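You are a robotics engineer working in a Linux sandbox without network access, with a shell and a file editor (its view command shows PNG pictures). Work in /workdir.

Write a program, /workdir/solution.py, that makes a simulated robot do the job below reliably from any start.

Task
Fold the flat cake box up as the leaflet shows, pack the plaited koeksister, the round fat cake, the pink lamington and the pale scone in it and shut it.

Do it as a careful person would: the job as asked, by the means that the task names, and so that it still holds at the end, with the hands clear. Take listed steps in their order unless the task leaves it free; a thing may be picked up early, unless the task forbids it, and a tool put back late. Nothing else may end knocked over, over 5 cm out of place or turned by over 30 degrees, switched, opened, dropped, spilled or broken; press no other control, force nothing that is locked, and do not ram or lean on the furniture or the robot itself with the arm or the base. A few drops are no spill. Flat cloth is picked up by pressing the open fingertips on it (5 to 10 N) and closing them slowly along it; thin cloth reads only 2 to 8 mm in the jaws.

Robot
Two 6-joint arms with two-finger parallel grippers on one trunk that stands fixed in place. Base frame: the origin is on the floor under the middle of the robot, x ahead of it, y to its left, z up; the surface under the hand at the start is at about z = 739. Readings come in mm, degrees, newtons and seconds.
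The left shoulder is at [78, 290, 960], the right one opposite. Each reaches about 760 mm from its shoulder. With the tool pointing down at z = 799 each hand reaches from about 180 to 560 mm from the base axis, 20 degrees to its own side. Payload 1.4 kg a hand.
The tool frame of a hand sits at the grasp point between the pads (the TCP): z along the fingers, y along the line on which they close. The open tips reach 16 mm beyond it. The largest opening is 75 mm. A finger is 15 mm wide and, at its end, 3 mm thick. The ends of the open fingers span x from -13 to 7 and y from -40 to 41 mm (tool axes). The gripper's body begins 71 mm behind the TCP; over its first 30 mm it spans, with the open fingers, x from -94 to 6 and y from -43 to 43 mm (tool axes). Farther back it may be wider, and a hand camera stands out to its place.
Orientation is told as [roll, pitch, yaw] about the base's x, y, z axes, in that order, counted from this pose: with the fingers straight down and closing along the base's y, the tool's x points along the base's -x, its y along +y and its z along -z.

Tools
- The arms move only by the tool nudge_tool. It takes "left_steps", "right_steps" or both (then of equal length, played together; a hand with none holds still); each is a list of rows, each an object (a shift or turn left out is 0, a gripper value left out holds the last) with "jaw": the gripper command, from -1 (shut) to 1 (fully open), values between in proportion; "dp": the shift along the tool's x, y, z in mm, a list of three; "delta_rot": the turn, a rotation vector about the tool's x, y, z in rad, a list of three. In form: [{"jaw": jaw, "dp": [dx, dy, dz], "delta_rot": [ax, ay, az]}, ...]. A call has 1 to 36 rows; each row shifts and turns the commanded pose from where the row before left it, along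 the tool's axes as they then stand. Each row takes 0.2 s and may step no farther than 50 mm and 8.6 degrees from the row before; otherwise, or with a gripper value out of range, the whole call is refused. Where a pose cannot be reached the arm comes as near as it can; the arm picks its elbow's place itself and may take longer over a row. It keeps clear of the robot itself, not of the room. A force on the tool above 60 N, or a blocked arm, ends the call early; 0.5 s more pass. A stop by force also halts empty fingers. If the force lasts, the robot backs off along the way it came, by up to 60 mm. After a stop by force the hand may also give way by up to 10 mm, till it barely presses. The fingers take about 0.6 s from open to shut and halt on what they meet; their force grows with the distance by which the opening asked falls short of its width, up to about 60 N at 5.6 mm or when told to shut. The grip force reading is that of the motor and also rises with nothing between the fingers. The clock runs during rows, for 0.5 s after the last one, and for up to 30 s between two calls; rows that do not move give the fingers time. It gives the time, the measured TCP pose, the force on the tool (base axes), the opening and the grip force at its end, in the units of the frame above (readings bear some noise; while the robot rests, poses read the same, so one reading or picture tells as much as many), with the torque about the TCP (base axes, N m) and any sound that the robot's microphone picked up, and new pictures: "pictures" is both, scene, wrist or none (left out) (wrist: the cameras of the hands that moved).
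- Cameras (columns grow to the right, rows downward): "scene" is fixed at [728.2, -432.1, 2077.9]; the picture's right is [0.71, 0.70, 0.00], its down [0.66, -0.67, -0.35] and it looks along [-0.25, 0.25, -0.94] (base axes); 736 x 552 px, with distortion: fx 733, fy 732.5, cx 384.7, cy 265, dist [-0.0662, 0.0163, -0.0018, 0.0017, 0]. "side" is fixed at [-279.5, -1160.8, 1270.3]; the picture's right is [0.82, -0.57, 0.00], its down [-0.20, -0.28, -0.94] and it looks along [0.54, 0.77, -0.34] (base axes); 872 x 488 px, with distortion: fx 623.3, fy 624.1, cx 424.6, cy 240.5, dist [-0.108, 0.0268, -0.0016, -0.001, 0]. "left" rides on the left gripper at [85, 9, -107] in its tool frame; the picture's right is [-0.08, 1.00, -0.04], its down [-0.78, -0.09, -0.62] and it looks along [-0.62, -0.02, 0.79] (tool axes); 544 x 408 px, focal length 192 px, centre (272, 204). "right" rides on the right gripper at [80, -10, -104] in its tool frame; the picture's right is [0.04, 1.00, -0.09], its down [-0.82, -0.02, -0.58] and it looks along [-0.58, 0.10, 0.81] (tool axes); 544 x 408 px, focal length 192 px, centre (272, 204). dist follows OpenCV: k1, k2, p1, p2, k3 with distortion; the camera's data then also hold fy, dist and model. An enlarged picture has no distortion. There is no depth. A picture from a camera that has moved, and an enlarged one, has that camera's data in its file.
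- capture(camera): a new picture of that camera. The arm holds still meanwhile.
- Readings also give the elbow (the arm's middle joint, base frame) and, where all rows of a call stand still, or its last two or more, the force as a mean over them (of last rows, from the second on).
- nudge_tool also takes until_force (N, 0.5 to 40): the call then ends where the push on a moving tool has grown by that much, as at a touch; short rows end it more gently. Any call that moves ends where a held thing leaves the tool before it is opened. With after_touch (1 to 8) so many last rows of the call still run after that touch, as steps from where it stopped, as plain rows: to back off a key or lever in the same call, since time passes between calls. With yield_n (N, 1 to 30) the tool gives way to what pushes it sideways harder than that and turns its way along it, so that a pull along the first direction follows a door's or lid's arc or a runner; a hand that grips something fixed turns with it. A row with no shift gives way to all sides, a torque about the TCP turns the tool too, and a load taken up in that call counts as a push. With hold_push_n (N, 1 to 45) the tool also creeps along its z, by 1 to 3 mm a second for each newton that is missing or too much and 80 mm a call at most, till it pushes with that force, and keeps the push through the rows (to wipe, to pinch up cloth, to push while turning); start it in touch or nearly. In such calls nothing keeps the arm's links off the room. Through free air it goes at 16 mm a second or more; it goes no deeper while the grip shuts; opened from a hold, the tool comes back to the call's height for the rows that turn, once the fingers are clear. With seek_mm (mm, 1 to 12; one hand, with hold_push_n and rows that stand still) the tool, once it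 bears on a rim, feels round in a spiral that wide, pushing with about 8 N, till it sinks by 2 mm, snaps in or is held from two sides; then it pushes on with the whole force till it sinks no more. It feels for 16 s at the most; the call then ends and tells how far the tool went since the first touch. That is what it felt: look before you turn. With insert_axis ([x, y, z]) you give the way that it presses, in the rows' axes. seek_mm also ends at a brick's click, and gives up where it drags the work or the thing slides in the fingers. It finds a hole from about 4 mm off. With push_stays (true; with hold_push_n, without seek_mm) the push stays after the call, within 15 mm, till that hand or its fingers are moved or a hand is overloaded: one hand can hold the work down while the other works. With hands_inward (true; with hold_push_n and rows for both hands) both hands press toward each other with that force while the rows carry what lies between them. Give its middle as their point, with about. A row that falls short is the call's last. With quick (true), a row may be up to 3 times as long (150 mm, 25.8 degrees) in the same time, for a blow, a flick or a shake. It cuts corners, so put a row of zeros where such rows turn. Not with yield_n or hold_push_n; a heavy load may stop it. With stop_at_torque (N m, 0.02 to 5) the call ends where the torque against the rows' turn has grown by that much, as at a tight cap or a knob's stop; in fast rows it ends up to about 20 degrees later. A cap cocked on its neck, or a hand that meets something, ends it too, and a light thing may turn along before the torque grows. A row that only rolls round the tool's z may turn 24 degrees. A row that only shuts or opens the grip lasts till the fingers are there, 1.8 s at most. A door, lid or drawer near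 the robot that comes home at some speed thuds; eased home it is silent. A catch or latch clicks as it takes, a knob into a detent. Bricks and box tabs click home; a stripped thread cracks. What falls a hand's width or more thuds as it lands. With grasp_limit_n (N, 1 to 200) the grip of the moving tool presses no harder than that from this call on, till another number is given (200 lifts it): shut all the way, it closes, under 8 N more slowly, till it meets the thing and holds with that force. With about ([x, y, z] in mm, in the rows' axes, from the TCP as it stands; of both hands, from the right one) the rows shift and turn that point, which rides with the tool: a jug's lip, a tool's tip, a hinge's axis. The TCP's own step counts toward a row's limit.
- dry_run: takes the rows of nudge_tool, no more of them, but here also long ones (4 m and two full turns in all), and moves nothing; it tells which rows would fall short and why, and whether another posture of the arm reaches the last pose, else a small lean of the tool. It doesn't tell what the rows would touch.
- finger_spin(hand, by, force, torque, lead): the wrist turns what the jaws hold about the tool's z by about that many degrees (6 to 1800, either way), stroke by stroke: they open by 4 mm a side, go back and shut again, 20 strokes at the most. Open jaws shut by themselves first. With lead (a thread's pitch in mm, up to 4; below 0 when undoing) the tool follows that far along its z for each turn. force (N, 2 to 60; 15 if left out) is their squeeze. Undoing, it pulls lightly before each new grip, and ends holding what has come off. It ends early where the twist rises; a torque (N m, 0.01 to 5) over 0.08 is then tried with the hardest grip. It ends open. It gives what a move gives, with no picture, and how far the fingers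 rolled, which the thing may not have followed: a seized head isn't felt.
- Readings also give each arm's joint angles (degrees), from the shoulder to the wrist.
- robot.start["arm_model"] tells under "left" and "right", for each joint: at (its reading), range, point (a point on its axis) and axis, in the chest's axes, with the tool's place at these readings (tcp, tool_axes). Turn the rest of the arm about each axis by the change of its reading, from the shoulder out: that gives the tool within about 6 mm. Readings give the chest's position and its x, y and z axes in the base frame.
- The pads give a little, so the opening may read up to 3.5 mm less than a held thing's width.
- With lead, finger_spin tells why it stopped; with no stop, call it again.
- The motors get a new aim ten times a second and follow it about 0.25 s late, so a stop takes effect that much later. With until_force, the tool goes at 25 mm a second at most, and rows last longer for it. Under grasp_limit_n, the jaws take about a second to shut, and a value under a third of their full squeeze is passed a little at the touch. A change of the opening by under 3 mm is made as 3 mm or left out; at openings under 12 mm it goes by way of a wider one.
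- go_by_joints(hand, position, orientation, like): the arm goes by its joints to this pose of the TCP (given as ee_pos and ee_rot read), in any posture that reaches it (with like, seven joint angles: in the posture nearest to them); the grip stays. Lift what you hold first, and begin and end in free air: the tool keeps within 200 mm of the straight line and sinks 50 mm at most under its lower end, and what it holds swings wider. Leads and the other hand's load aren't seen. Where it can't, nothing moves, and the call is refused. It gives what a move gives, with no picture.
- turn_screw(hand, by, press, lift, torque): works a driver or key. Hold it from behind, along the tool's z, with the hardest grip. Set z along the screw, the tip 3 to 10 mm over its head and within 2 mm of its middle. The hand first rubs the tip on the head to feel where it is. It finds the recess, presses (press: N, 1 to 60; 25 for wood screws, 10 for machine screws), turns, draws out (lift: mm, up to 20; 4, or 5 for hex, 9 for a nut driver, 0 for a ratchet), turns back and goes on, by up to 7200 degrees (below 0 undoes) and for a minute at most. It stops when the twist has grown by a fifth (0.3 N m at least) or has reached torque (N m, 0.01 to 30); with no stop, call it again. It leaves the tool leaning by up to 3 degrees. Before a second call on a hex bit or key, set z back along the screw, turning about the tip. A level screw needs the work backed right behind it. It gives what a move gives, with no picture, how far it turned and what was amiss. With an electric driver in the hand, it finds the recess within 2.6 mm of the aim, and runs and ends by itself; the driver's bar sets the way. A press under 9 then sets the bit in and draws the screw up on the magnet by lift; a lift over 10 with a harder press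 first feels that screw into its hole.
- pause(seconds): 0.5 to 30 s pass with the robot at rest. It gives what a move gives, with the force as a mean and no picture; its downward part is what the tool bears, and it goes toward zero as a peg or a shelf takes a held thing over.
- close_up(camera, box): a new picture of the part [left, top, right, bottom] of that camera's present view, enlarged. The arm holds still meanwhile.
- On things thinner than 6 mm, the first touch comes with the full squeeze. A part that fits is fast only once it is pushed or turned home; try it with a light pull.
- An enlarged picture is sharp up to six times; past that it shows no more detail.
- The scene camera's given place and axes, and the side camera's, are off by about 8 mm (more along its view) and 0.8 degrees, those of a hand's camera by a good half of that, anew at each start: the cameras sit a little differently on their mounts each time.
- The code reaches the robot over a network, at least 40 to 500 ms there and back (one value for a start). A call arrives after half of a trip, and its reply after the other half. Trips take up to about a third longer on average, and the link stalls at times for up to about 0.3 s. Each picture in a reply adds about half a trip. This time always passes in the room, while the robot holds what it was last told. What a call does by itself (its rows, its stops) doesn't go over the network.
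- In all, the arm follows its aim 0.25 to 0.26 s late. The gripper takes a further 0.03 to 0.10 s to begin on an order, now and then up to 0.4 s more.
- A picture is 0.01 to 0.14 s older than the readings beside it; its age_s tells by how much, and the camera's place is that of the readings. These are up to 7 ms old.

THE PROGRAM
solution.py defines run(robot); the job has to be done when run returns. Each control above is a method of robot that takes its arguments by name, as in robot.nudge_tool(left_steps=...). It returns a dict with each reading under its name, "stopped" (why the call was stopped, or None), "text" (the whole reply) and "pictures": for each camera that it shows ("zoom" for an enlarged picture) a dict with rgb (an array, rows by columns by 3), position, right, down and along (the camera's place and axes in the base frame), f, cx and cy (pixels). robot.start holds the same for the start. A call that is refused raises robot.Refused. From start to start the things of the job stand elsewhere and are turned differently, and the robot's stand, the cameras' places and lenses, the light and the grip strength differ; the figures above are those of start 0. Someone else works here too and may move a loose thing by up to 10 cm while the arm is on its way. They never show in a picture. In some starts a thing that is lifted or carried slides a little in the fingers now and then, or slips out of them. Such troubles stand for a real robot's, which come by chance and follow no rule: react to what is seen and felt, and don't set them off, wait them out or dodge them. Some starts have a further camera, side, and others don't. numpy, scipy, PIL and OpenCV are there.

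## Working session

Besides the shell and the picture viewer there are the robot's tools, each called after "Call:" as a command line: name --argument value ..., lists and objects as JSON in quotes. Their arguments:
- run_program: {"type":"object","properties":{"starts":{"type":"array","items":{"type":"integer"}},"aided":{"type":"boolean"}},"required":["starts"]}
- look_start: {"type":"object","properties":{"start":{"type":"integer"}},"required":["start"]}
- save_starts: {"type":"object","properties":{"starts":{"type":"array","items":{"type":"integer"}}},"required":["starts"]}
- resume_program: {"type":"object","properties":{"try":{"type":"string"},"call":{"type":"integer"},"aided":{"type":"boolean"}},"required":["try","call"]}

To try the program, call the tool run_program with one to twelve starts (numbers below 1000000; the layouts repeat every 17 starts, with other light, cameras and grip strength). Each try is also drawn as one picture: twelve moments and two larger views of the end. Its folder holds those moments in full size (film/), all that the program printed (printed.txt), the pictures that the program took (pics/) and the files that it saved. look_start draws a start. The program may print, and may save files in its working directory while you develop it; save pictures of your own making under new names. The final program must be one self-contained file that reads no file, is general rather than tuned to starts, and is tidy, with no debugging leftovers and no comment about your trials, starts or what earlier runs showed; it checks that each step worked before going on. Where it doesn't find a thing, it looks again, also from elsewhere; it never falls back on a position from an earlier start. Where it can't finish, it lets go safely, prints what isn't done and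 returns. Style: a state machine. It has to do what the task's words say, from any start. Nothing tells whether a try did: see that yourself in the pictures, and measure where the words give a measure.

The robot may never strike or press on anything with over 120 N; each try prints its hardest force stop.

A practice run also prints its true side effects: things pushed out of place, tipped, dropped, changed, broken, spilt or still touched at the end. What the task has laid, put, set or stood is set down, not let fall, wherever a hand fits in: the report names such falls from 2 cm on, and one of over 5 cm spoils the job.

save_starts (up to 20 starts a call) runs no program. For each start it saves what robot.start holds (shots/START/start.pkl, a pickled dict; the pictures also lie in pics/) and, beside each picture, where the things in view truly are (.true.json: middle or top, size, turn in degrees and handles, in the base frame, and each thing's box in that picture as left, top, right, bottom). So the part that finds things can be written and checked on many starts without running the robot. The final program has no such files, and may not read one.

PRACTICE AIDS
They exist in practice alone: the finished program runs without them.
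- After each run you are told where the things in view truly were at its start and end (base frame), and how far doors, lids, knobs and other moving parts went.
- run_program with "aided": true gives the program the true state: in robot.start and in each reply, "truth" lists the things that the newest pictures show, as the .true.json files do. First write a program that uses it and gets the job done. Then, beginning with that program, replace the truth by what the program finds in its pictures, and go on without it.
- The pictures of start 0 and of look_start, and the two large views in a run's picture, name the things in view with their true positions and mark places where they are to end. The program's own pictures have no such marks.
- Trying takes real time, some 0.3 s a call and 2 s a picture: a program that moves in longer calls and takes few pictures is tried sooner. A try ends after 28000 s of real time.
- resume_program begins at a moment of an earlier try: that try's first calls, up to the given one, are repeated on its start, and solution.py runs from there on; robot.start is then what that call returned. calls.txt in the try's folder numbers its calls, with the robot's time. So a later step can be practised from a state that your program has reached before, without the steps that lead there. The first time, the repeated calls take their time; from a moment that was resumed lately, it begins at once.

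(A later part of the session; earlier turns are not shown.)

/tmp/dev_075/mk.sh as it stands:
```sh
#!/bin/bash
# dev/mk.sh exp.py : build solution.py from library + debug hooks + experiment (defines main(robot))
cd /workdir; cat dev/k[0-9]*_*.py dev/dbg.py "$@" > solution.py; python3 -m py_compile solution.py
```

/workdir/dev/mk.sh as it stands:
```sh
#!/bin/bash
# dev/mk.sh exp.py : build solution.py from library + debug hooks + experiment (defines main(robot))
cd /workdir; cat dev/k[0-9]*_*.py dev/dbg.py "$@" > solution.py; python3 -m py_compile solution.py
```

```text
truly, parts that move: flat cake box right side turns from 90 (shut) to 0 (open) degrees: 0 at the start, 0 to 160.6 on the way, 89.7 at the end; flat cake box right back ear turns from 90 (shut) to 0 (open) degrees: 0 at the start, -77.5 to 158 on the way, 89.5 at the end; flat cake box right front ear turns from 90 (shut) to 0 (open) degrees: -0 at the start, -77.6 to 157.1 on the way, 89.6 at the end; flat cake box back wall turns from 90 (shut) to 0 (open) degrees: -0 at the start, -0.5 to 90.5 on the way, 87.6 at the end; flat cake box front wall turns from 90 (shut) to 0 (open) degrees: -0 at the start, -4.1 to 92.4 on the way, 89.4 at the end; flat cake box right lid wing turns from 90 (shut) to 0 (open) degrees: 0 at the start, 0 to 160.2 on the way, 91 at the end; flat cake box wall top turns from 90 (shut) to 0 (open) degrees: -0 at the start, -0.7 to 88.8 on the way, 88.2 at the end; flat cake box inner wall turns from 90 (shut) to 0 (open) degrees: -0 at the start, -0 to 131.3 on the way, 91 at the end
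The box is folded, packed and shut.

start 203: the program ran to its end; ended at 1624 s after 640 calls; force stops 0; side effects: none; picture: runs/079_start203/film.png
truly, at the start (base frame, mm): flat cake box middle [425.0, -161.0, 744.0], turned 170.0 degrees; plaited koeksister middle [507.0, 145.0, 756.0], turned 33.0 degrees; flat cake box inside top [425.0, -163.0, 745.0], turned 170.0 degrees; round fat cake middle [321.0, 291.0, 761.0], turned -87.0 degrees; pink lamington middle [374.0, 252.0, 759.0], turned -103.0 degrees; pale scone middle [431.0, 198.0, 760.0], turned -85.0 degrees; flat cake box right side middle [315.0, -142.0, 744.0], turned to 0.0 degrees (shut 90.0, open 0.0); flat cake box right front ear middle [333.0, -36.0, 744.0], turned to -0.0 degrees (shut 90.0, open 0.0); flat cake box front wall middle [444.0, -56.0, 744.0], turned to -0.0 degrees (shut 90.0, open 0.0); enamel cake tray middle [413.0, 222.0, 748.0], turned 43.0 degrees; flat cake box right back ear middle [296.0, -247.0, 744.0], turned to 0.0 degrees (shut 90.0, open 0.0); flat cake box wall top middle [449.0, -27.0, 744.0], turned to -0.0 degrees (shut 90.0, open 0.0); flat cake box inner wall middle [453.0, 1.0, 744.0], turned to -0.0 degrees (shut 90.0, open 0.0); flat cake box back wall middle [407.0, -267.0, 744.0], turned to -0.0 degrees (shut 90.0, open 0.0); flat cake box left side middle [536.0, -181.0, 744.0], turned to 0.0 degrees (shut 90.0, open 0.0); flat cake box left front ear middle [554.0, -75.0, 744.0], turned to -0.0 degrees (shut 90.0, open 0.0)
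truly, at the end (base frame, mm): flat cake box middle [395.0, -135.0, 744.0], turned 179.0 degrees; plaited koeksister middle [367.0, -114.0, 756.0], turned -46.0 degrees; flat cake box inside top [395.0, -137.0, 745.0], turned 179.0 degrees; round fat cake middle [430.0, -173.0, 760.0], turned -135.0 degrees; pink lamington middle [431.0, -116.0, 759.0], turned 179.0 degrees; pale scone middle [359.0, -168.0, 759.0], turned -108.0 degrees; flat cake box right back ear middle [336.0, -212.0, 769.0], turned to 89.5 degrees (shut 90.0, open 0.0); flat cake box right lid wing middle [316.0, -137.0, 774.0], turned to 96.4 degrees (shut 90.0, open 0.0); flat cake box right side middle [309.0, -133.0, 769.0], turned to 89.8 degrees (shut 90.0, open 0.0); flat cake box lid middle [395.0, -142.0, 794.0], turned to 93.1 degrees (shut 90.0, open 0.0); flat cake box back wall middle [394.0, -218.0, 769.0], turned to 87.6 degrees (shut 90.0, open 0.0); flat cake box right front ear middle [340.0, -55.0, 769.0], turned to 89.6 degrees (shut 90.0, open 0.0); flat cake box wall top middle [397.0, -56.0, 795.0], turned to 80.9 degrees (shut 90.0, open 0.0); enamel cake tray middle [413.0, 222.0, 748.0], turned 43.0 degrees; flat cake box left back ear middle [452.0, -215.0, 769.0], turned to 89.4 degrees (shut 90.0, open 0.0); flat cake box lid flap middle [397.0, -65.0, 772.0], turned to 86.7 degrees (shut 90.0, open 0.0)
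truly, parts that move: flat cake box right side turns from 90 (shut) to 0 (open) degrees: 0 at the start, 0 to 160.8 on the way, 89.8 at the end; flat cake box right front ear turns from 90 (shut) to 0 (open) degrees: -0 at the start, -78 to 157.7 on the way, 89.6 at the end; flat cake box front wall turns from 90 (shut) to 0 (open) degrees: -0 at the start, -1.8 to 90.6 on the way, 89.5 at the end; flat cake box right back ear turns from 90 (shut) to 0 (open) degrees: 0 at the start, -77.9 to 156.8 on the way, 89.5 at the end; flat cake box wall top turns from 90 (shut) to 0 (open) degrees: -0 at the start, -0.6 to 82.9 on the way, 80.9 at the end; flat cake box inner wall turns from 90 (shut) to 0 (open) degrees: -0 at the start, -0.2 to 134 on the way, 98.2 at the end; flat cake box back wall turns from 90 (shut) to 0 (open) degrees: -0 at the start, -0.7 to 90.6 on the way, 87.6 at the end; flat cake box left side turns from 90 (shut) to 0 (open) degrees: 0 at the start, 0 to 160.4 on the way, 89.6 at the end
The box is folded, packed and shut.

start 204: the program ran to its end; ended at 275 s after 140 calls; force stops 2, the hardest at 66 N; side effects: cake box hangs over the edge; picture: runs/079_start204/film.png
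truly, at the start (base frame, mm): flat cake box middle [359.0, -237.0, 740.0], turned 178.0 degrees; plaited koeksister middle [391.0, 74.0, 753.0], turned -19.0 degrees; flat cake box inside top [359.0, -239.0, 742.0], turned 178.0 degrees; round fat cake middle [437.0, 127.0, 758.0], turned -175.0 degrees; pink lamington middle [520.0, 161.0, 758.0], turned -27.0 degrees; pale scone middle [551.0, 233.0, 756.0], turned 106.0 degrees; flat cake box front wall middle [362.0, -130.0, 740.0], turned to -0.0 degrees (shut 90.0, open 0.0); flat cake box right front ear middle [250.0, -126.0, 740.0], turned to -0.0 degrees (shut 90.0, open 0.0); flat cake box wall top middle [363.0, -101.0, 740.0], turned to -0.0 degrees (shut 90.0, open 0.0); flat cake box inner wall middle [364.0, -72.0, 740.0], turned to -0.0 degrees (shut 90.0, open 0.0); flat cake box right side middle [247.0, -234.0, 740.0], turned to 0.0 degrees (shut 90.0, open 0.0); enamel cake tray middle [485.0, 144.0, 745.0], turned -49.0 degrees; flat cake box left front ear middle [474.0, -133.0, 740.0], turned to -0.0 degrees (shut 90.0, open 0.0); flat cake box left side middle [471.0, -240.0, 740.0], turned to 0.0 degrees (shut 90.0, open 0.0); flat cake box back wall middle [356.0, -344.0, 740.0], turned to -0.0 degrees (shut 90.0, open 0.0); flat cake box right back ear middle [244.0, -340.0, 740.0], turned to 0.0 degrees (shut 90.0, open 0.0)
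truly, at the end (base frame, mm): flat cake box middle [180.0, -295.0, 741.0], turned -174.0 degrees; plaited koeksister middle [391.0, 74.0, 753.0], turned -19.0 degrees; flat cake box inside top [180.0, -297.0, 742.0], turned -174.0 degrees; round fat cake middle [437.0, 127.0, 758.0], turned -175.0 degrees; pink lamington middle [520.0, 161.0, 758.0], turned -27.0 degrees; pale scone middle [551.0, 233.0, 756.0], turned 106.0 degrees; flat cake box back wall middle [192.0, -402.0, 741.0], turned to -0.0 degrees (shut 90.0, open 0.0); flat cake box left side middle [291.0, -283.0, 747.0], turned to 15.0 degrees (shut 90.0, open 0.0); flat cake box left back ear middle [302.0, -389.0, 747.0], turned to 0.0 degrees (shut 90.0, open 0.0); flat cake box right side middle [69.0, -307.0, 741.0], turned to 0.0 degrees (shut 90.0, open 0.0); flat cake box right back ear middle [80.0, -413.0, 741.0], turned to 0.0 degrees (shut 90.0, open 0.0); flat cake box lid middle [203.0, -503.0, 740.0], turned to 0.0 degrees (shut 90.0, open 0.0); flat cake box front wall middle [169.0, -188.0, 741.0], turned to 0.0 degrees (shut 90.0, open 0.0); flat cake box left front ear middle [279.0, -176.0, 747.0], turned to -0.0 degrees (shut 90.0, open 0.0); flat cake box left lid wing middle [304.0, -495.0, 741.0], turned to 0.1 degrees (shut 90.0, open 0.0); flat cake box wall top middle [166.0, -160.0, 741.0], turned to -0.0 degrees (shut 90.0, open 0.0)
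truly, parts that move: flat cake box front wall turns from 90 (shut) to 0 (open) degrees: -0 at the start, -0 to 0.1 on the way, 0 at the end; flat cake box right front ear turns from 90 (shut) to 0 (open) degrees: -0 at the start, -0 to -0 on the way, -0 at the end; flat cake box wall top turns from 90 (shut) to 0 (open) degrees: -0 at the start, -0 to -0 on the way, -0 at the end; flat cake box inner wall turns from 90 (shut) to 0 (open) degrees: -0 at the start, -0 to -0 on the way, -0 at the end; flat cake box right side turns from 90 (shut) to 0 (open) degrees: 0 at the start, 0 to 0 on the way, 0 at the end; flat cake box left front ear turns from 90 (shut) to 0 (open) degrees: -0 at the start, -0 to -0 on the way, -0 at the end; flat cake box left side turns from 90 (shut) to 0 (open) degrees: 0 at the start, 0 to 46.8 on the way, 15 at the end; flat cake box back wall turns from 90 (shut) to 0 (open) degrees: -0 at the start, -0 to -0 on the way, -0 at the end
Trouble in standing the sides up: stopped in row 36 (right hand): the force on the tool passed its limit at 64 N (the readings are from after the stop); the commanded pose is now the measured one
Trouble in standing the sides up: stopped in row 24 (right hand): the force on the tool passed its limit at 66 N (the readings are from after the stop); the commanded pose is now the measured one
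Trouble in standing the sides up: the right arm fell short
Trouble in standing the sides up: the right hand can't get at the near side
Trouble in standing the sides up: the right arm fell short
Not done: standing the sides up; turning the ears in; locking the front wall; folding the lid's wings; folding the flap and raising the back wall; packing the cakes; putting the tray back; shutting the lid; seating the lid

start 205: the program ran to its end; ended at 1436 s after 601 calls; force stops 0; side effects: none; picture: runs/079_start205/film.png
truly, at the start (base frame, mm): flat cake box middle [426.0, -342.0, 749.0], turned -172.0 degrees; plaited koeksister middle [651.0, 99.0, 761.0], turned -180.0 degrees; flat cake box inside top [427.0, -344.0, 751.0], turned -172.0 degrees; round fat cake middle [747.0, -108.0, 766.0], turned -147.0 degrees; pink lamington middle [719.0, -52.0, 766.0], turned -142.0 degrees; pale scone middle [674.0, 20.0, 766.0], turned 75.0 degrees; flat cake box right front ear middle [301.0, -251.0, 749.0], turned to -0.0 degrees (shut 90.0, open 0.0); flat cake box inner wall middle [404.0, -179.0, 749.0], turned to -0.0 degrees (shut 90.0, open 0.0); flat cake box wall top middle [408.0, -207.0, 749.0], turned to -0.0 degrees (shut 90.0, open 0.0); flat cake box front wall middle [412.0, -236.0, 749.0], turned to -0.0 degrees (shut 90.0, open 0.0); flat cake box right side middle [315.0, -357.0, 749.0], turned to 0.0 degrees (shut 90.0, open 0.0); flat cake box left front ear middle [523.0, -220.0, 749.0], turned to -0.0 degrees (shut 90.0, open 0.0); flat cake box right back ear middle [330.0, -463.0, 749.0], turned to 0.0 degrees (shut 90.0, open 0.0); flat cake box left side middle [538.0, -327.0, 749.0], turned to 0.0 degrees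 (shut 90.0, open 0.0); flat cake box back wall middle [441.0, -448.0, 749.0], turned to -0.0 degrees (shut 90.0, open 0.0)
truly, at the end (base frame, mm): flat cake box middle [396.0, -133.0, 749.0], turned 180.0 degrees; plaited koeksister middle [589.0, 126.0, 761.0], turned 180.0 degrees; flat cake box inside top [396.0, -135.0, 751.0], turned 180.0 degrees; round fat cake middle [683.0, -83.0, 766.0], turned -147.0 degrees; pink lamington middle [654.0, -26.0, 766.0], turned -142.0 degrees; pale scone middle [610.0, 46.0, 766.0], turned 75.0 degrees; flat cake box right lid wing middle [317.0, -322.0, 827.0], turned to 97.8 degrees (shut 90.0, open 0.0); flat cake box lid flap middle [396.0, -398.0, 864.0], turned to 58.2 degrees (shut 90.0, open 0.0); flat cake box lid middle [396.0, -328.0, 808.0], turned to -0.3 degrees (shut 90.0, open 0.0); flat cake box right back ear middle [338.0, -210.0, 775.0], turned to 91.4 degrees (shut 90.0, open 0.0); flat cake box back wall middle [396.0, -237.0, 761.0], turned to 27.6 degrees (shut 90.0, open 0.0); flat cake box left lid wing middle [477.0, -322.0, 827.0], turned to 91.8 degrees (shut 90.0, open 0.0); flat cake box right side middle [310.0, -133.0, 775.0], turned to 89.6 degrees (shut 90.0, open 0.0); flat cake box right front ear middle [339.0, -55.0, 775.0], turned to 89.6 degrees (shut 90.0, open 0.0); flat cake box left back ear middle [454.0, -212.0, 775.0], turned to 88.2 degrees (shut 90.0, open 0.0); flat cake box wall top middle [397.0, -55.0, 800.0], turned to 92.0 degrees (shut 90.0, open 0.0)
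truly, parts that move: flat cake box right front ear turns from 90 (shut) to 0 (open) degrees: -0 at the start, -76.2 to 157.1 on the way, 89.6 at the end; flat cake box inner wall turns from 90 (shut) to 0 (open) degrees: -0 at the start, -0 to 129.9 on the way, 87.2 at the end; flat cake box wall top turns from 90 (shut) to 0 (open) degrees: -0 at the start, -0.5 to 93.3 on the way, 92 at the end; flat cake box front wall turns from 90 (shut) to 0 (open) degrees: -0 at the start, -1.3 to 92.3 on the way, 89.5 at the end; flat cake box right side turns from 90 (shut) to 0 (open) degrees: 0 at the start, 0 to 160.2 on the way, 89.6 at the end; flat cake box left front ear turns from 90 (shut) to 0 (open) degrees: -0 at the start, -74.6 to 157 on the way, 89.6 at the end; flat cake box right back ear turns from 90 (shut) to 0 (open) degrees: 0 at the start, -76.1 to 157.9 on the way, 91.4 at the end; flat cake box left side turns from 90 (shut) to 0 (open) degrees: 0 at the start, 0 to 159.8 on the way, 89.6 at the end
Trouble in folding the lid's wings: the right hand can't get at the near wing
Trouble in packing the cakes: the round cake isn't where it was
Trouble in packing the cakes: the round cake isn't where it was
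Trouble in packing the cakes: the round cake isn't where it was
Trouble in packing the cakes: the round cake isn't where it was
Trouble in packing the cakes: the round cake isn't where it was
Not done: packing the cakes; putting the tray back; shutting the lid; seating the lid

start 206: the program ran to its end; ended at 1691 s after 687 calls; force stops 0; side effects: none; picture: runs/079_start206/film.png
truly, at the start (base frame, mm): flat cake box middle [440.0, -336.0, 746.0], turned -160.0 degrees; plaited koeksister middle [653.0, 31.0, 758.0], turned -113.0 degrees; flat cake box inside top [441.0, -338.0, 748.0], turned -160.0 degrees; round fat cake middle [463.0, 109.0, 762.0], turned -59.0 degrees; pink lamington middle [546.0, 112.0, 761.0], turned 124.0 degrees; pale scone middle [577.0, 49.0, 762.0], turned 4.0 degrees; flat cake box right front ear middle [298.0, -274.0, 746.0], turned to -0.0 degrees (shut 90.0, open 0.0); flat cake box front wall middle [403.0, -236.0, 746.0], turned to -0.0 degrees (shut 90.0, open 0.0); flat cake box wall top middle [393.0, -209.0, 746.0], turned to -0.0 degrees (shut 90.0, open 0.0); flat cake box right side middle [335.0, -375.0, 746.0], turned to 0.0 degrees (shut 90.0, open 0.0); flat cake box inner wall middle [383.0, -182.0, 746.0], turned to -0.0 degrees (shut 90.0, open 0.0); flat cake box left front ear middle [508.0, -197.0, 746.0], turned to -0.0 degrees (shut 90.0, open 0.0); flat cake box right back ear middle [372.0, -475.0, 746.0], turned to 0.0 degrees (shut 90.0, open 0.0); flat cake box left side middle [545.0, -298.0, 746.0], turned to 0.0 degrees (shut 90.0, open 0.0); flat cake box back wall middle [477.0, -437.0, 746.0], turned to -0.0 degrees (shut 90.0, open 0.0); flat cake box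 left back ear middle [582.0, -398.0, 746.0], turned to 0.0 degrees (shut 90.0, open 0.0)
truly, at the end (base frame, mm): flat cake box middle [408.0, -134.0, 746.0], turned 178.0 degrees; plaited koeksister middle [380.0, -113.0, 757.0], turned 133.0 degrees; flat cake box inside top [408.0, -135.0, 748.0], turned 178.0 degrees; round fat cake middle [374.0, -171.0, 761.0], turned -71.0 degrees; pink lamington middle [446.0, -114.0, 760.0], turned -2.0 degrees; pale scone middle [441.0, -171.0, 761.0], turned -1.0 degrees; flat cake box right lid wing middle [330.0, -134.0, 777.0], turned to 99.4 degrees (shut 90.0, open 0.0); flat cake box right back ear middle [348.0, -210.0, 772.0], turned to 89.6 degrees (shut 90.0, open 0.0); flat cake box right side middle [322.0, -131.0, 772.0], turned to 89.2 degrees (shut 90.0, open 0.0); flat cake box lid middle [408.0, -139.0, 797.0], turned to 90.9 degrees (shut 90.0, open 0.0); flat cake box back wall middle [406.0, -215.0, 772.0], turned to 89.3 degrees (shut 90.0, open 0.0); flat cake box right front ear middle [353.0, -54.0, 772.0], turned to 89.6 degrees (shut 90.0, open 0.0); flat cake box wall top middle [411.0, -55.0, 798.0], turned to 79.7 degrees (shut 90.0, open 0.0); flat cake box lid flap middle [410.0, -63.0, 775.0], turned to 89.1 degrees (shut 90.0, open 0.0); flat cake box left back ear middle [464.0, -214.0, 772.0], turned to 89.6 degrees (shut 90.0, open 0.0); flat cake box inner wall middle [410.0, -59.0, 773.0], turned to 99.4 degrees (shut 90.0, open 0.0)
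truly, parts that move: flat cake box right front ear turns from 90 (shut) to 0 (open) degrees: -0 at the start, -73.9 to 157.3 on the way, 89.6 at the end; flat cake box front wall turns from 90 (shut) to 0 (open) degrees: -0 at the start, -2 to 92.3 on the way, 89.5 at the end; flat cake box wall top turns from 90 (shut) to 0 (open) degrees: -0 at the start, -0.7 to 83.9 on the way, 79.7 at the end; flat cake box right side turns from 90 (shut) to 0 (open) degrees: 0 at the start, 0 to 159.6 on the way, 89.2 at the end; flat cake box inner wall turns from 90 (shut) to 0 (open) degrees: -0 at the start, -0 to 128.5 on the way, 99.4 at the end; flat cake box left front ear turns from 90 (shut) to 0 (open) degrees: -0 at the start, -76.1 to 153.1 on the way, 89.6 at the end; flat cake box right back ear turns from 90 (shut) to 0 (open) degrees: 0 at the start, -73.9 to 157.3 on the way, 89.6 at the end; flat cake box left side turns from 90 (shut) to 0 (open) degrees: 0 at the start, 0 to 160.2 on the way, 89.2 at the end
The box is folded, packed and shut.

start 207: the program ran to its end; ended at 1610 s after 681 calls; force stops 0; side effects: none; picture: runs/079_start207/film.png
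truly, at the start (base frame, mm): flat cake box middle [473.0, -204.0, 741.0], turned 153.0 degrees; plaited koeksister middle [720.0, 63.0, 753.0], turned -69.0 degrees; flat cake box inside top [473.0, -206.0, 742.0], turned 153.0 degrees; round fat cake middle [653.0, 80.0, 757.0], turned 106.0 degrees; pink lamington middle [593.0, 143.0, 758.0], turned -46.0 degrees; pale scone middle [519.0, 159.0, 756.0], turned -23.0 degrees; flat cake box right side middle [373.0, -154.0, 741.0], turned to 0.0 degrees (shut 90.0, open 0.0); flat cake box right back ear middle [325.0, -249.0, 741.0], turned to 0.0 degrees (shut 90.0, open 0.0); flat cake box right front ear middle [422.0, -58.0, 741.0], turned to -0.0 degrees (shut 90.0, open 0.0); flat cake box back wall middle [425.0, -300.0, 741.0], turned to -0.0 degrees (shut 90.0, open 0.0); flat cake box front wall middle [522.0, -108.0, 741.0], turned to -0.0 degrees (shut 90.0, open 0.0); flat cake box right lid wing middle [287.0, -348.0, 741.0], turned to 0.0 degrees (shut 90.0, open 0.0); flat cake box wall top middle [534.0, -83.0, 741.0], turned to -0.0 degrees (shut 90.0, open 0.0); flat cake box inner wall middle [547.0, -57.0, 741.0], turned to -0.0 degrees (shut 90.0, open 0.0); flat cake box lid middle [379.0, -391.0, 741.0], turned to 0.0 degrees (shut 90.0, open 0.0); flat cake box left side middle [574.0, -255.0, 741.0], turned to -0.0 degrees (shut 90.0, open 0.0)
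truly, at the end (base frame, mm): flat cake box middle [428.0, -118.0, 741.0], turned -179.0 degrees; plaited koeksister middle [399.0, -99.0, 752.0], turned -44.0 degrees; flat cake box inside top [428.0, -120.0, 742.0], turned -179.0 degrees; round fat cake middle [392.0, -156.0, 756.0], turned 32.0 degrees; pink lamington middle [465.0, -92.0, 756.0], turned -89.0 degrees; pale scone middle [465.0, -156.0, 755.0], turned -15.0 degrees; flat cake box right lid wing middle [348.0, -123.0, 771.0], turned to 97.5 degrees (shut 90.0, open 0.0); flat cake box right back ear middle [371.0, -197.0, 766.0], turned to 90.1 degrees (shut 90.0, open 0.0); flat cake box right side middle [341.0, -119.0, 766.0], turned to 90.2 degrees (shut 90.0, open 0.0); flat cake box lid middle [428.0, -125.0, 791.0], turned to 92.9 degrees (shut 90.0, open 0.0); flat cake box back wall middle [429.0, -201.0, 766.0], turned to 87.6 degrees (shut 90.0, open 0.0); flat cake box right front ear middle [369.0, -41.0, 766.0], turned to 89.6 degrees (shut 90.0, open 0.0); flat cake box wall top middle [426.0, -40.0, 792.0], turned to 92.3 degrees (shut 90.0, open 0.0); flat cake box lid flap middle [426.0, -48.0, 769.0], turned to 86.8 degrees (shut 90.0, open 0.0); flat cake box left back ear middle [487.0, -195.0, 766.0], turned to 89.9 degrees (shut 90.0, open 0.0); flat cake box inner wall middle [426.0, -43.0, 766.0], turned to 86.9 degrees (shut 90.0, open 0.0)
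truly, parts that move: flat cake box right side turns from 90 (shut) to 0 (open) degrees: 0 at the start, 0 to 160.4 on the way, 90.2 at the end; flat cake box right back ear turns from 90 (shut) to 0 (open) degrees: 0 at the start, -76.5 to 157.8 on the way, 90.1 at the end; flat cake box right front ear turns from 90 (shut) to 0 (open) degrees: -0 at the start, -76.5 to 157.3 on the way, 89.6 at the end; flat cake box back wall turns from 90 (shut) to 0 (open) degrees: -0 at the start, -0.8 to 90.5 on the way, 87.6 at the end; flat cake box front wall turns from 90 (shut) to 0 (open) degrees: -0 at the start, -1.1 to 90.6 on the way, 89.5 at the end; flat cake box right lid wing turns from 90 (shut) to 0 (open) degrees: 0 at the start, 0 to 164.8 on the way, 97.5 at the end; flat cake box wall top turns from 90 (shut) to 0 (open) degrees: -0 at the start, -0.6 to 93.9 on the way, 92.3 at the end; flat cake box inner wall turns from 90 (shut) to 0 (open) degrees: -0 at the start, -0 to 136.2 on the way, 86.9 at the end
Trouble in folding the lid's wings: the right hand can't get at the near wing
The box is folded, packed and shut.

start 208: the program ran to its end; ended at 1482 s after 648 calls; force stops 0; side effects: none; picture: runs/079_start208/film.png
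truly, at the start (base frame, mm): flat cake box middle [428.0, -132.0, 735.0], turned -179.0 degrees; plaited koeksister middle [394.0, 351.0, 748.0], turned -134.0 degrees; flat cake box inside top [428.0, -134.0, 737.0], turned -179.0 degrees; round fat cake middle [445.0, 316.0, 752.0], turned 173.0 degrees; pink lamington middle [529.0, 281.0, 751.0], turned 37.0 degrees; pale scone middle [607.0, 281.0, 752.0], turned 91.0 degrees; flat cake box right front ear middle [314.0, -28.0, 735.0], turned to -0.0 degrees (shut 90.0, open 0.0); flat cake box right side middle [316.0, -135.0, 735.0], turned to 0.0 degrees (shut 90.0, open 0.0); flat cake box wall top middle [425.0, 4.0, 735.0], turned to -0.0 degrees (shut 90.0, open 0.0); flat cake box front wall middle [425.0, -25.0, 735.0], turned to -0.0 degrees (shut 90.0, open 0.0); flat cake box inner wall middle [424.0, 32.0, 735.0], turned to -0.0 degrees (shut 90.0, open 0.0); flat cake box right back ear middle [319.0, -242.0, 735.0], turned to 0.0 degrees (shut 90.0, open 0.0); enamel cake tray middle [509.0, 306.0, 740.0], turned -106.0 degrees; flat cake box left front ear middle [537.0, -22.0, 735.0], turned to -0.0 degrees (shut 90.0, open 0.0); flat cake box back wall middle [431.0, -239.0, 735.0], turned to -0.0 degrees (shut 90.0, open 0.0); flat cake box left side middle [540.0, -129.0, 735.0], turned to 0.0 degrees (shut 90.0, open 0.0)
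truly, at the end (base frame, mm): flat cake box middle [410.0, -115.0, 735.0], turned -178.0 degrees; plaited koeksister middle [383.0, -98.0, 747.0], turned 138.0 degrees; flat cake box inside top [410.0, -116.0, 737.0], turned -178.0 degrees; round fat cake middle [450.0, -156.0, 751.0], turned 163.0 degrees; pink lamington middle [449.0, -87.0, 750.0], turned 92.0 degrees; pale scone middle [378.0, -153.0, 751.0], turned 39.0 degrees; flat cake box right back ear middle [356.0, -195.0, 761.0], turned to 89.5 degrees (shut 90.0, open 0.0); flat cake box right lid wing middle [332.0, -122.0, 765.0], turned to 98.4 degrees (shut 90.0, open 0.0); flat cake box right side middle [324.0, -118.0, 761.0], turned to 90.5 degrees (shut 90.0, open 0.0); flat cake box lid middle [411.0, -122.0, 785.0], turned to 93.6 degrees (shut 90.0, open 0.0); flat cake box back wall middle [414.0, -197.0, 761.0], turned to 87.6 degrees (shut 90.0, open 0.0); flat cake box right front ear middle [350.0, -39.0, 761.0], turned to 89.6 degrees (shut 90.0, open 0.0); flat cake box wall top middle [407.0, -36.0, 786.0], turned to 92.2 degrees (shut 90.0, open 0.0); flat cake box left back ear middle [471.0, -191.0, 760.0], turned to 89.5 degrees (shut 90.0, open 0.0); flat cake box lid flap middle [408.0, -44.0, 762.0], turned to 86.1 degrees (shut 90.0, open 0.0); flat cake box inner wall middle [407.0, -40.0, 761.0], turned to 87.0 degrees (shut 90.0, open 0.0)
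truly, parts that move: flat cake box right front ear turns from 90 (shut) to 0 (open) degrees: -0 at the start, -78.8 to 157.2 on the way, 89.6 at the end; flat cake box right side turns from 90 (shut) to 0 (open) degrees: 0 at the start, 0 to 162.4 on the way, 90.5 at the end; flat cake box wall top turns from 90 (shut) to 0 (open) degrees: -0 at the start, -0.5 to 93.8 on the way, 92.2 at the end; flat cake box front wall turns from 90 (shut) to 0 (open) degrees: -0 at the start, -2 to 90.6 on the way, 89.5 at the end; flat cake box inner wall turns from 90 (shut) to 0 (open) degrees: -0 at the start, -0 to 136.6 on the way, 87 at the end; flat cake box right back ear turns from 90 (shut) to 0 (open) degrees: 0 at the start, -78.8 to 157.8 on the way, 89.5 at the end; flat cake box left front ear turns from 90 (shut) to 0 (open) degrees: -0 at the start, -56.6 to 154.6 on the way, 89.6 at the end; flat cake box back wall turns from 90 (shut) to 0 (open) degrees: -0 at the start, -0.8 to 90.5 on the way, 87.6 at the end
The box is folded, packed and shut.

start 209: the program ran to its end; ended at 1545 s after 654 calls; force stops 0; side effects: none; picture: runs/079_start209/film.png
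truly, at the start (base frame, mm): flat cake box middle [360.0, -262.0, 742.0], turned 174.0 degrees; plaited koeksister middle [382.0, 193.0, 755.0], turned -163.0 degrees; flat cake box inside top [360.0, -264.0, 744.0], turned 174.0 degrees; round fat cake middle [399.0, 135.0, 759.0], turned 60.0 degrees; pink lamington middle [387.0, 46.0, 758.0], turned 20.0 degrees; pale scone middle [406.0, -16.0, 758.0], turned 128.0 degrees; flat cake box front wall middle [372.0, -155.0, 742.0], turned to -0.0 degrees (shut 90.0, open 0.0); flat cake box wall top middle [376.0, -127.0, 742.0], turned to -0.0 degrees (shut 90.0, open 0.0); enamel cake tray middle [408.0, 85.0, 747.0], turned -174.0 degrees; flat cake box right front ear middle [261.0, -142.0, 742.0], turned to -0.0 degrees (shut 90.0, open 0.0); flat cake box inner wall middle [379.0, -98.0, 742.0], turned to -0.0 degrees (shut 90.0, open 0.0); flat cake box right side middle [249.0, -249.0, 742.0], turned to 0.0 degrees (shut 90.0, open 0.0); flat cake box left front ear middle [484.0, -168.0, 742.0], turned to -0.0 degrees (shut 90.0, open 0.0); flat cake box left side middle [472.0, -274.0, 742.0], turned to 0.0 degrees (shut 90.0, open 0.0); flat cake box back wall middle [348.0, -368.0, 742.0], turned to -0.0 degrees (shut 90.0, open 0.0); flat cake box right back ear middle [237.0, -355.0, 742.0], turned to 0.0 degrees (shut 90.0, open 0.0)
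truly, at the end (base frame, mm): flat cake box middle [397.0, -184.0, 742.0], turned 180.0 degrees; plaited koeksister middle [369.0, -161.0, 754.0], turned 135.0 degrees; flat cake box inside top [397.0, -186.0, 744.0], turned 180.0 degrees; round fat cake middle [369.0, -227.0, 758.0], turned 111.0 degrees; pink lamington middle [436.0, -165.0, 757.0], turned 0.0 degrees; pale scone middle [432.0, -221.0, 757.0], turned 100.0 degrees; flat cake box right lid wing middle [318.0, -188.0, 771.0], turned to 99.1 degrees (shut 90.0, open 0.0); flat cake box right side middle [311.0, -183.0, 768.0], turned to 89.9 degrees (shut 90.0, open 0.0); flat cake box right back ear middle [339.0, -262.0, 768.0], turned to 89.5 degrees (shut 90.0, open 0.0); flat cake box lid middle [397.0, -191.0, 790.0], turned to 94.7 degrees (shut 90.0, open 0.0); flat cake box wall top middle [398.0, -106.0, 793.0], turned to 92.5 degrees (shut 90.0, open 0.0); flat cake box back wall middle [397.0, -267.0, 768.0], turned to 87.7 degrees (shut 90.0, open 0.0); flat cake box lid flap middle [398.0, -114.0, 766.0], turned to 85.0 degrees (shut 90.0, open 0.0); flat cake box inner wall middle [398.0, -109.0, 768.0], turned to 86.7 degrees (shut 90.0, open 0.0); flat cake box front wall middle [398.0, -102.0, 768.0], turned to 89.5 degrees (shut 90.0, open 0.0); flat cake box left back ear middle [454.0, -263.0, 767.0], turned to 89.5 degrees (shut 90.0, open 0.0)
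truly, parts that move: flat cake box front wall turns from 90 (shut) to 0 (open) degrees: -0 at the start, -0.4 to 90.6 on the way, 89.5 at the end; flat cake box wall top turns from 90 (shut) to 0 (open) degrees: -0 at the start, -0.5 to 94.1 on the way, 92.5 at the end; flat cake box right front ear turns from 90 (shut) to 0 (open) degrees: -0 at the start, -78.9 to 157 on the way, 89.6 at the end; flat cake box inner wall turns from 90 (shut) to 0 (open) degrees: -0 at the start, -0 to 136.4 on the way, 86.7 at the end; flat cake box right side turns from 90 (shut) to 0 (open) degrees: 0 at the start, 0 to 161.2 on the way, 89.9 at the end; flat cake box left front ear turns from 90 (shut) to 0 (open) degrees: -0 at the start, -78.8 to 154.7 on the way, 89.6 at the end; flat cake box left side turns from 90 (shut) to 0 (open) degrees: 0 at the start, 0 to 162.4 on the way, 91.5 at the end; flat cake box back wall turns from 90 (shut) to 0 (open) degrees: -0 at the start, -1.1 to 90.5 on the way, 87.7 at the end
The box is folded, packed and shut.
```

```bash
cd /workdir; cp solution.py dev/old/sol079.py; ls runs/079_start204 runs/079_start204/pics | tr '\n' ' '; sed -n 55,140p runs/079_start204/calls.txt | cut -c1-130 | head -90
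```

```text
runs/079_start204: calls.txt film film.png pics printed.txt solution.py  runs/079_start204/pics: 000_left.json 000_left.png 000_right.json 000_right.png 000_scene.json 000_scene.png 000_side.json 000_side.png 003_scene.json 003_scene.png 004_zoom.json 004_zoom.png 006_right.json 006_right.png 007_zoom.json 007_zoom.png 010_right.json 010_right.png 011_zoom.json 011_zoom.png 013_right.json 013_right.png 016_right.json 016_right.png 018_right.json 018_right.png 021_right.json 021_right.png 023_right.json 023_right.png 026_right.json 026_right.png 028_right.json 028_right.png 031_right.json 031_right.png 033_right.json 033_right.png 036_right.json 036_right.png 038_zoom.json 038_zoom.png 041_left.json 041_left.png 042_zoom.json 042_zoom.png 044_left.json 044_left.png 045_zoom.json 045_zoom.png 048_left.json 048_left.png 050_left.json 050_left.png 053_left.json 053_left.png 055_left.json 055_left.png 058_left.json 058_left.png 060_left.json 060_left.png 063_left.json 063_left.png 065_left.json 065_left.png 068_zoom.json 068_zoom.png 080_zoom.json 080_zoom.png 081_zoom.json 081_zoom.png 082_zoom.json 082_zoom.png 094_zoom.json 094_zoom.png 095_zoom.json 095_zoom.png 096_zoom.json 096_zoom.png 110_zoom.json 110_zoom.png 111_zoom.json 111_zoom.png 112_zoom.json 112_zoom.png 114_zoom.json 114_zoom.png 115_zoom.json 115_zoom.png 116_zoom.json 116_zoom.png 129_zoom.json 129_zoom.png 130_zoom.json 130_zoom.png 131_zoom.json 131_zoom.png 135_zoom.json 135_zoom.png 136_zoom.json 136_zoom.png 137_zoom.json 137_zoom.png 149_zoom.json 149_zoom.png 150_zoom.json 150_zoom.png 151_zoom.json 151_zoom.png 154_zoom.json 154_zoom.png 155_zoom.json 155_zoom.png 156_zoom.json 156_zoom.png 160_zoom.json 160_zoom.png 161_zoom.json 161_zoom.png 162_zoom.json 162_zoom.png 55 88.5 s nudge_tool
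56 88.7 s close_up
57 92.0 s nudge_tool
58 94.3 s nudge_tool
59 95.8 s nudge_tool
60 103.9 s nudge_tool
61 104.8 s nudge_tool
62 108.4 s pause
63 111.9 s nudge_tool
64 114.8 s nudge_tool
65 115.1 s close_up
66 115.3 s close_up
67 115.7 s close_up
68 122.6 s nudge_tool
69 125.1 s nudge_tool
70 126.8 s nudge_tool
71 134.8 s nudge_tool
72 135.6 s nudge_tool
73 139.3 s pause
74 142.8 s nudge_tool
75 146.5 s nudge_tool
76 146.8 s close_up
77 147.2 s close_up
78 147.5 s close_up
79 155.5 s nudge_tool
80 158.0 s nudge_tool
81 160.8 s nudge_tool
82 168.7 s nudge_tool
83 169.6 s go_by_joints
84 170.5 s go_by_joints
85 171.4 s go_by_joints
86 174.1 s nudge_tool
87 175.0 s go_by_joints
88 177.9 s nudge_tool
89 178.2 s close_up
90 178.5 s close_up
91 178.7 s close_up
92 183.9 s nudge_tool
93 184.2 s close_up
94 184.5 s close_up
95 184.7 s close_up
96 192.5 s nudge_tool
97 194.9 s nudge_tool
98 197.0 s nudge_tool
99 202.6 s nudge_tool
100 203.5 s go_by_joints
101 204.4 s go_by_joints
102 205.3 s go_by_joints
103 208.0 s nudge_tool
104 208.9 s go_by_joints
105 212.4 s nudge_tool
106 212.7 s close_up
107 213.0 s close_up
108 213.3 s close_up
109 217.7 s nudge_tool
110 219.3 s nudge_tool
111 219.5 s close_up
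112 219.8 s close_up
113 220.1 s close_up
114 226.4 s nudge_tool
115 228.7 s nudge_tool
116 230.8 s nudge_tool
117 236.3 s nudge_tool
118 237.8 s go_by_joints
119 238.7 s go_by_joints
120 241.4 s nudge_tool
121 242.4 s go_by_joints
122 246.6 s nudge_tool
123 246.9 s close_up
124 247.2 s close_up
125 247.5 s close_up
126 253.9 s nudge_tool
127 255.7 s nudge_tool
128 255.9 s close_up
129 256.2 s close_up
130 256.5 s close_up
131 260.0 s go_by_joints
132 260.9 s go_by_joints
133 261.4 s close_up
134 261.7 s close_up
135 261.9 s close_up
136 270.3 s nudge_tool
137 271.2 s go_by_joints
138 272.1 s go_by_joints
139 273.8 s nudge_tool
140 274.8 s go_by_joints
```

View /workdir/runs/079_start204/film.png

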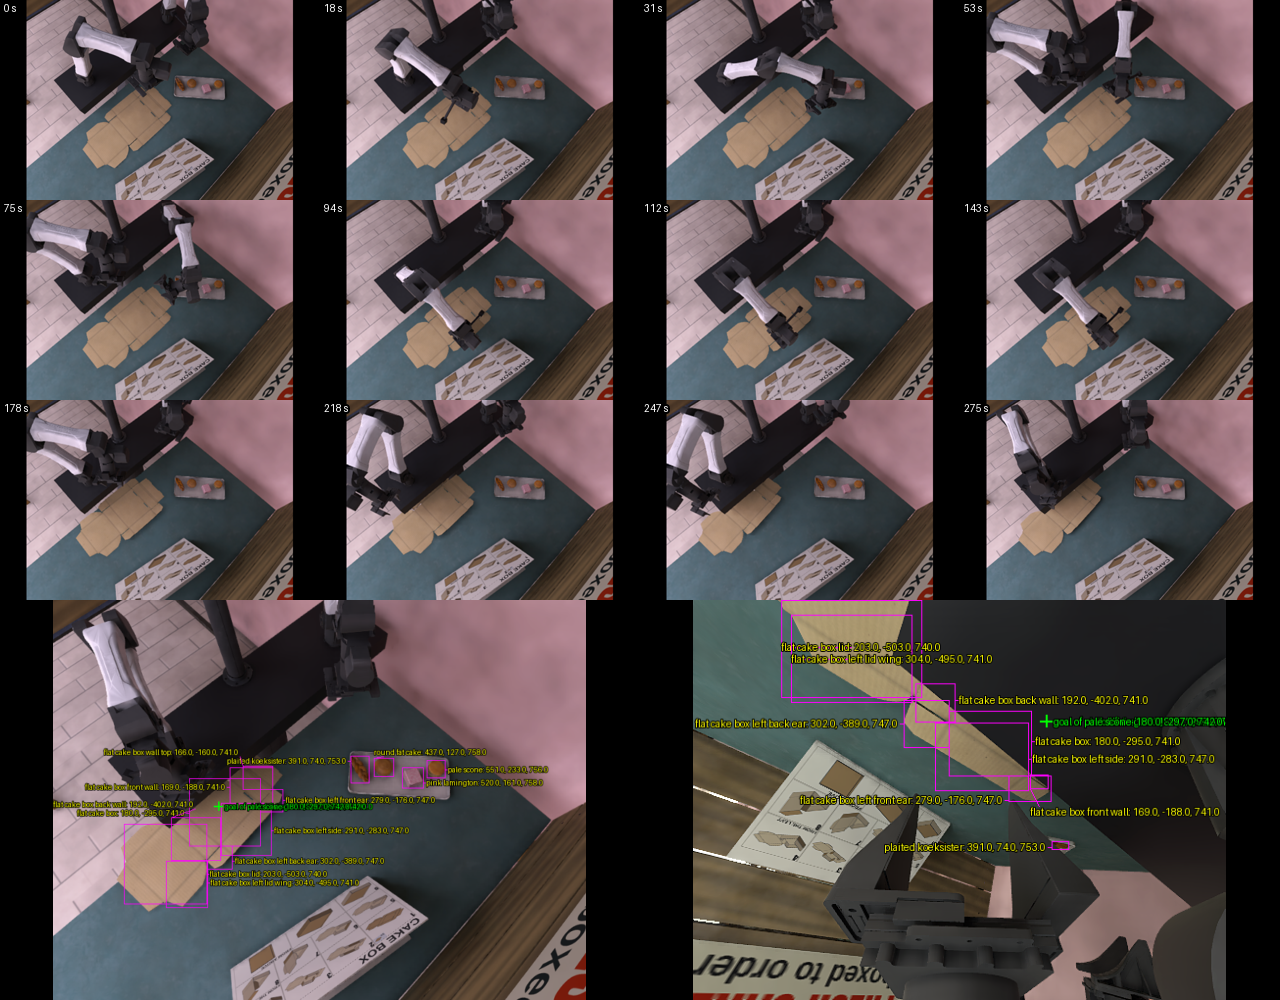

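```bash
cd /workdir; echo "STOP='fold_sides'" > /tmp/stop.py; dev/mk.sh dev/x5.py /tmp/stop.py; ls runs/079_start205/pics/*.png | tail -12 | xargs -n1 basename | tr '\n' ' '; python3 - <<'E'
import glob
from PIL import Image
f=sorted(glob.glob('/workdir/runs/079_start205/pics/*.png'))
L=[x for x in f if 'zoom' not in x][-5:]
ims=[Image.open(x).convert('RGB').resize((544,408)) for x in [f[f.index(L[-1])-1]]+L[-3:]]
M=Image.new('RGB',(1088,816))
for k,i in enumerate(ims): M.paste(i,(544*(k%2),408*(k//2)))
M.save('/tmp/m.png');print(L)
E
```

```text
628_zoom.png 631_left.png 636_zoom.png 637_zoom.png 638_zoom.png 641_zoom.png 644_left.png 649_zoom.png 650_zoom.png 651_zoom.png 653_zoom.png 656_left.png ['/workdir/runs/079_start205/pics/607_left.png', '/workdir/runs/079_start205/pics/619_left.png', '/workdir/runs/079_start205/pics/631_left.png', '/workdir/runs/079_start205/pics/644_left.png', '/workdir/runs/079_start205/pics/656_left.png']
```

View /tmp/m.png

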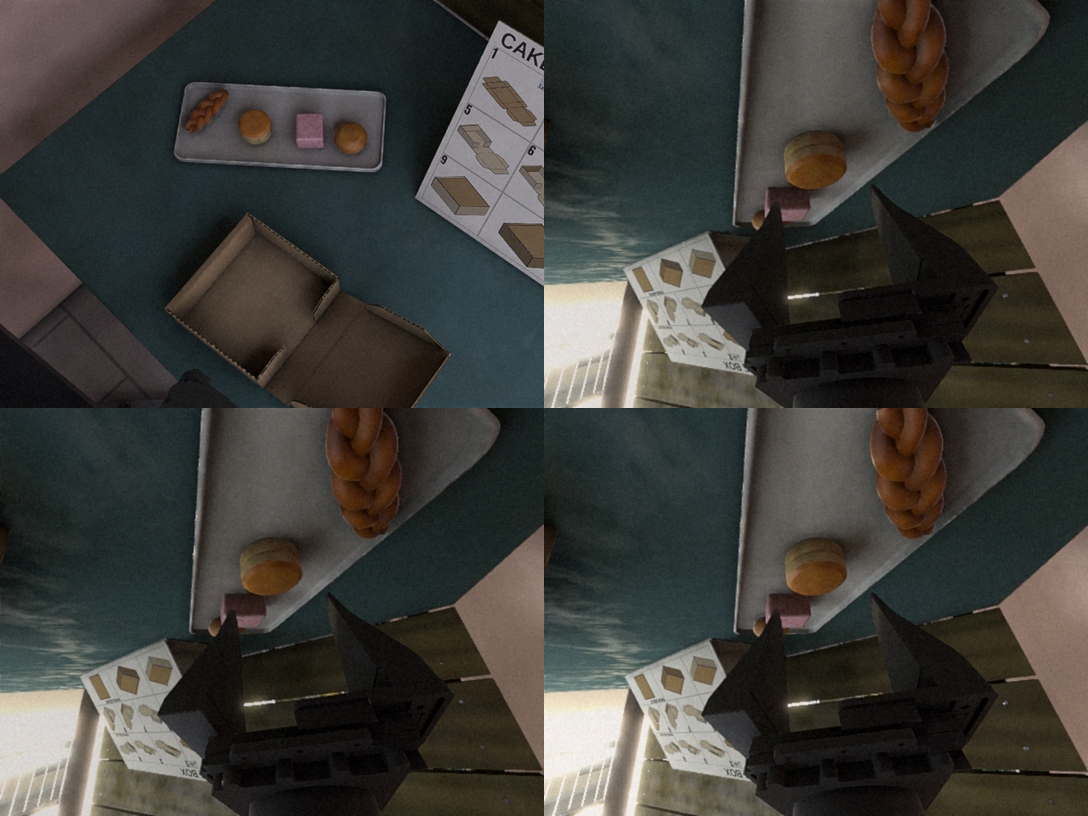

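Call:
run_program --starts '[204]' --aided true

```text
start 204: the program ran to its end; ended at 577 s after 238 calls; force stops 0; side effects: none; picture: runs/080_start204/film.png
truly, at the start (base frame, mm): flat cake box middle [359.0, -237.0, 740.0], turned 178.0 degrees; plaited koeksister middle [391.0, 74.0, 753.0], turned -19.0 degrees; flat cake box inside top [359.0, -239.0, 742.0], turned 178.0 degrees; round fat cake middle [437.0, 127.0, 758.0], turned -175.0 degrees; pink lamington middle [520.0, 161.0, 758.0], turned -27.0 degrees; pale scone middle [551.0, 233.0, 756.0], turned 106.0 degrees; flat cake box front wall middle [362.0, -130.0, 740.0], turned to -0.0 degrees (shut 90.0, open 0.0); flat cake box right front ear middle [250.0, -126.0, 740.0], turned to -0.0 degrees (shut 90.0, open 0.0); flat cake box wall top middle [363.0, -101.0, 740.0], turned to -0.0 degrees (shut 90.0, open 0.0); flat cake box inner wall middle [364.0, -72.0, 740.0], turned to -0.0 degrees (shut 90.0, open 0.0); flat cake box right side middle [247.0, -234.0, 740.0], turned to 0.0 degrees (shut 90.0, open 0.0); enamel cake tray middle [485.0, 144.0, 745.0], turned -49.0 degrees; flat cake box left front ear middle [474.0, -133.0, 740.0], turned to -0.0 degrees (shut 90.0, open 0.0); flat cake box left side middle [471.0, -240.0, 740.0], turned to 0.0 degrees (shut 90.0, open 0.0); flat cake box back wall middle [356.0, -344.0, 740.0], turned to -0.0 degrees (shut 90.0, open 0.0); flat cake box right back ear middle [244.0, -340.0, 740.0], turned to 0.0 degrees (shut 90.0, open 0.0)
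truly, at the end (base frame, mm): flat cake box middle [418.0, -230.0, 741.0], turned 173.0 degrees; plaited koeksister middle [391.0, 74.0, 753.0], turned -19.0 degrees; flat cake box inside top [418.0, -231.0, 742.0], turned 173.0 degrees; round fat cake middle [437.0, 127.0, 758.0], turned -175.0 degrees; pink lamington middle [520.0, 161.0, 758.0], turned -27.0 degrees; pale scone middle [551.0, 233.0, 756.0], turned 106.0 degrees; flat cake box right back ear middle [303.0, -315.0, 768.0], turned to -42.4 degrees (shut 90.0, open 0.0); flat cake box right side middle [335.0, -219.0, 766.0], turned to 95.2 degrees (shut 90.0, open 0.0); flat cake box back wall middle [405.0, -336.0, 741.0], turned to -0.0 degrees (shut 90.0, open 0.0); flat cake box right lid wing middle [290.0, -428.0, 741.0], turned to 0.0 degrees (shut 90.0, open 0.0); flat cake box right front ear middle [328.0, -117.0, 768.0], turned to -42.4 degrees (shut 90.0, open 0.0); flat cake box lid middle [392.0, -437.0, 740.0], turned to 0.0 degrees (shut 90.0, open 0.0); flat cake box left back ear middle [509.0, -341.0, 767.0], turned to -41.9 degrees (shut 90.0, open 0.0); flat cake box left side middle [502.0, -240.0, 766.0], turned to 93.2 degrees (shut 90.0, open 0.0); flat cake box front wall middle [432.0, -123.0, 741.0], turned to 0.3 degrees (shut 90.0, open 0.0); flat cake box left lid wing middle [492.0, -453.0, 741.0], turned to 0.1 degrees (shut 90.0, open 0.0)
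truly, parts that move: flat cake box front wall turns from 90 (shut) to 0 (open) degrees: -0 at the start, -0 to 0.3 on the way, 0.3 at the end; flat cake box right front ear turns from 90 (shut) to 0 (open) degrees: -0 at the start, -76.7 to 0.1 on the way, -42.4 at the end; flat cake box wall top turns from 90 (shut) to 0 (open) degrees: -0 at the start, -0 to -0 on the way, -0 at the end; flat cake box inner wall turns from 90 (shut) to 0 (open) degrees: -0 at the start, -0 to -0 on the way, -0 at the end; flat cake box right side turns from 90 (shut) to 0 (open) degrees: 0 at the start, 0 to 160.4 on the way, 95.2 at the end; flat cake box left front ear turns from 90 (shut) to 0 (open) degrees: -0 at the start, -76.1 to -0 on the way, -41.3 at the end; flat cake box left side turns from 90 (shut) to 0 (open) degrees: 0 at the start, 0 to 160.2 on the way, 93.2 at the end; flat cake box back wall turns from 90 (shut) to 0 (open) degrees: -0 at the start, -0.4 to 0.1 on the way, -0 at the end
e 2030, in work
    state, troubles = self.take_turn(state, troubles)
                      ~~~~~~~~~~~~~~^^^^^^^^^^^^^^^^^
  File "solution.py", line 2408, in _turn
    if n==STOP and job.next!=n: raise SystemError('stop')
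                                ^^^^^^^^^^^^^^^^^^^^^^^^^
SystemError: stop
```

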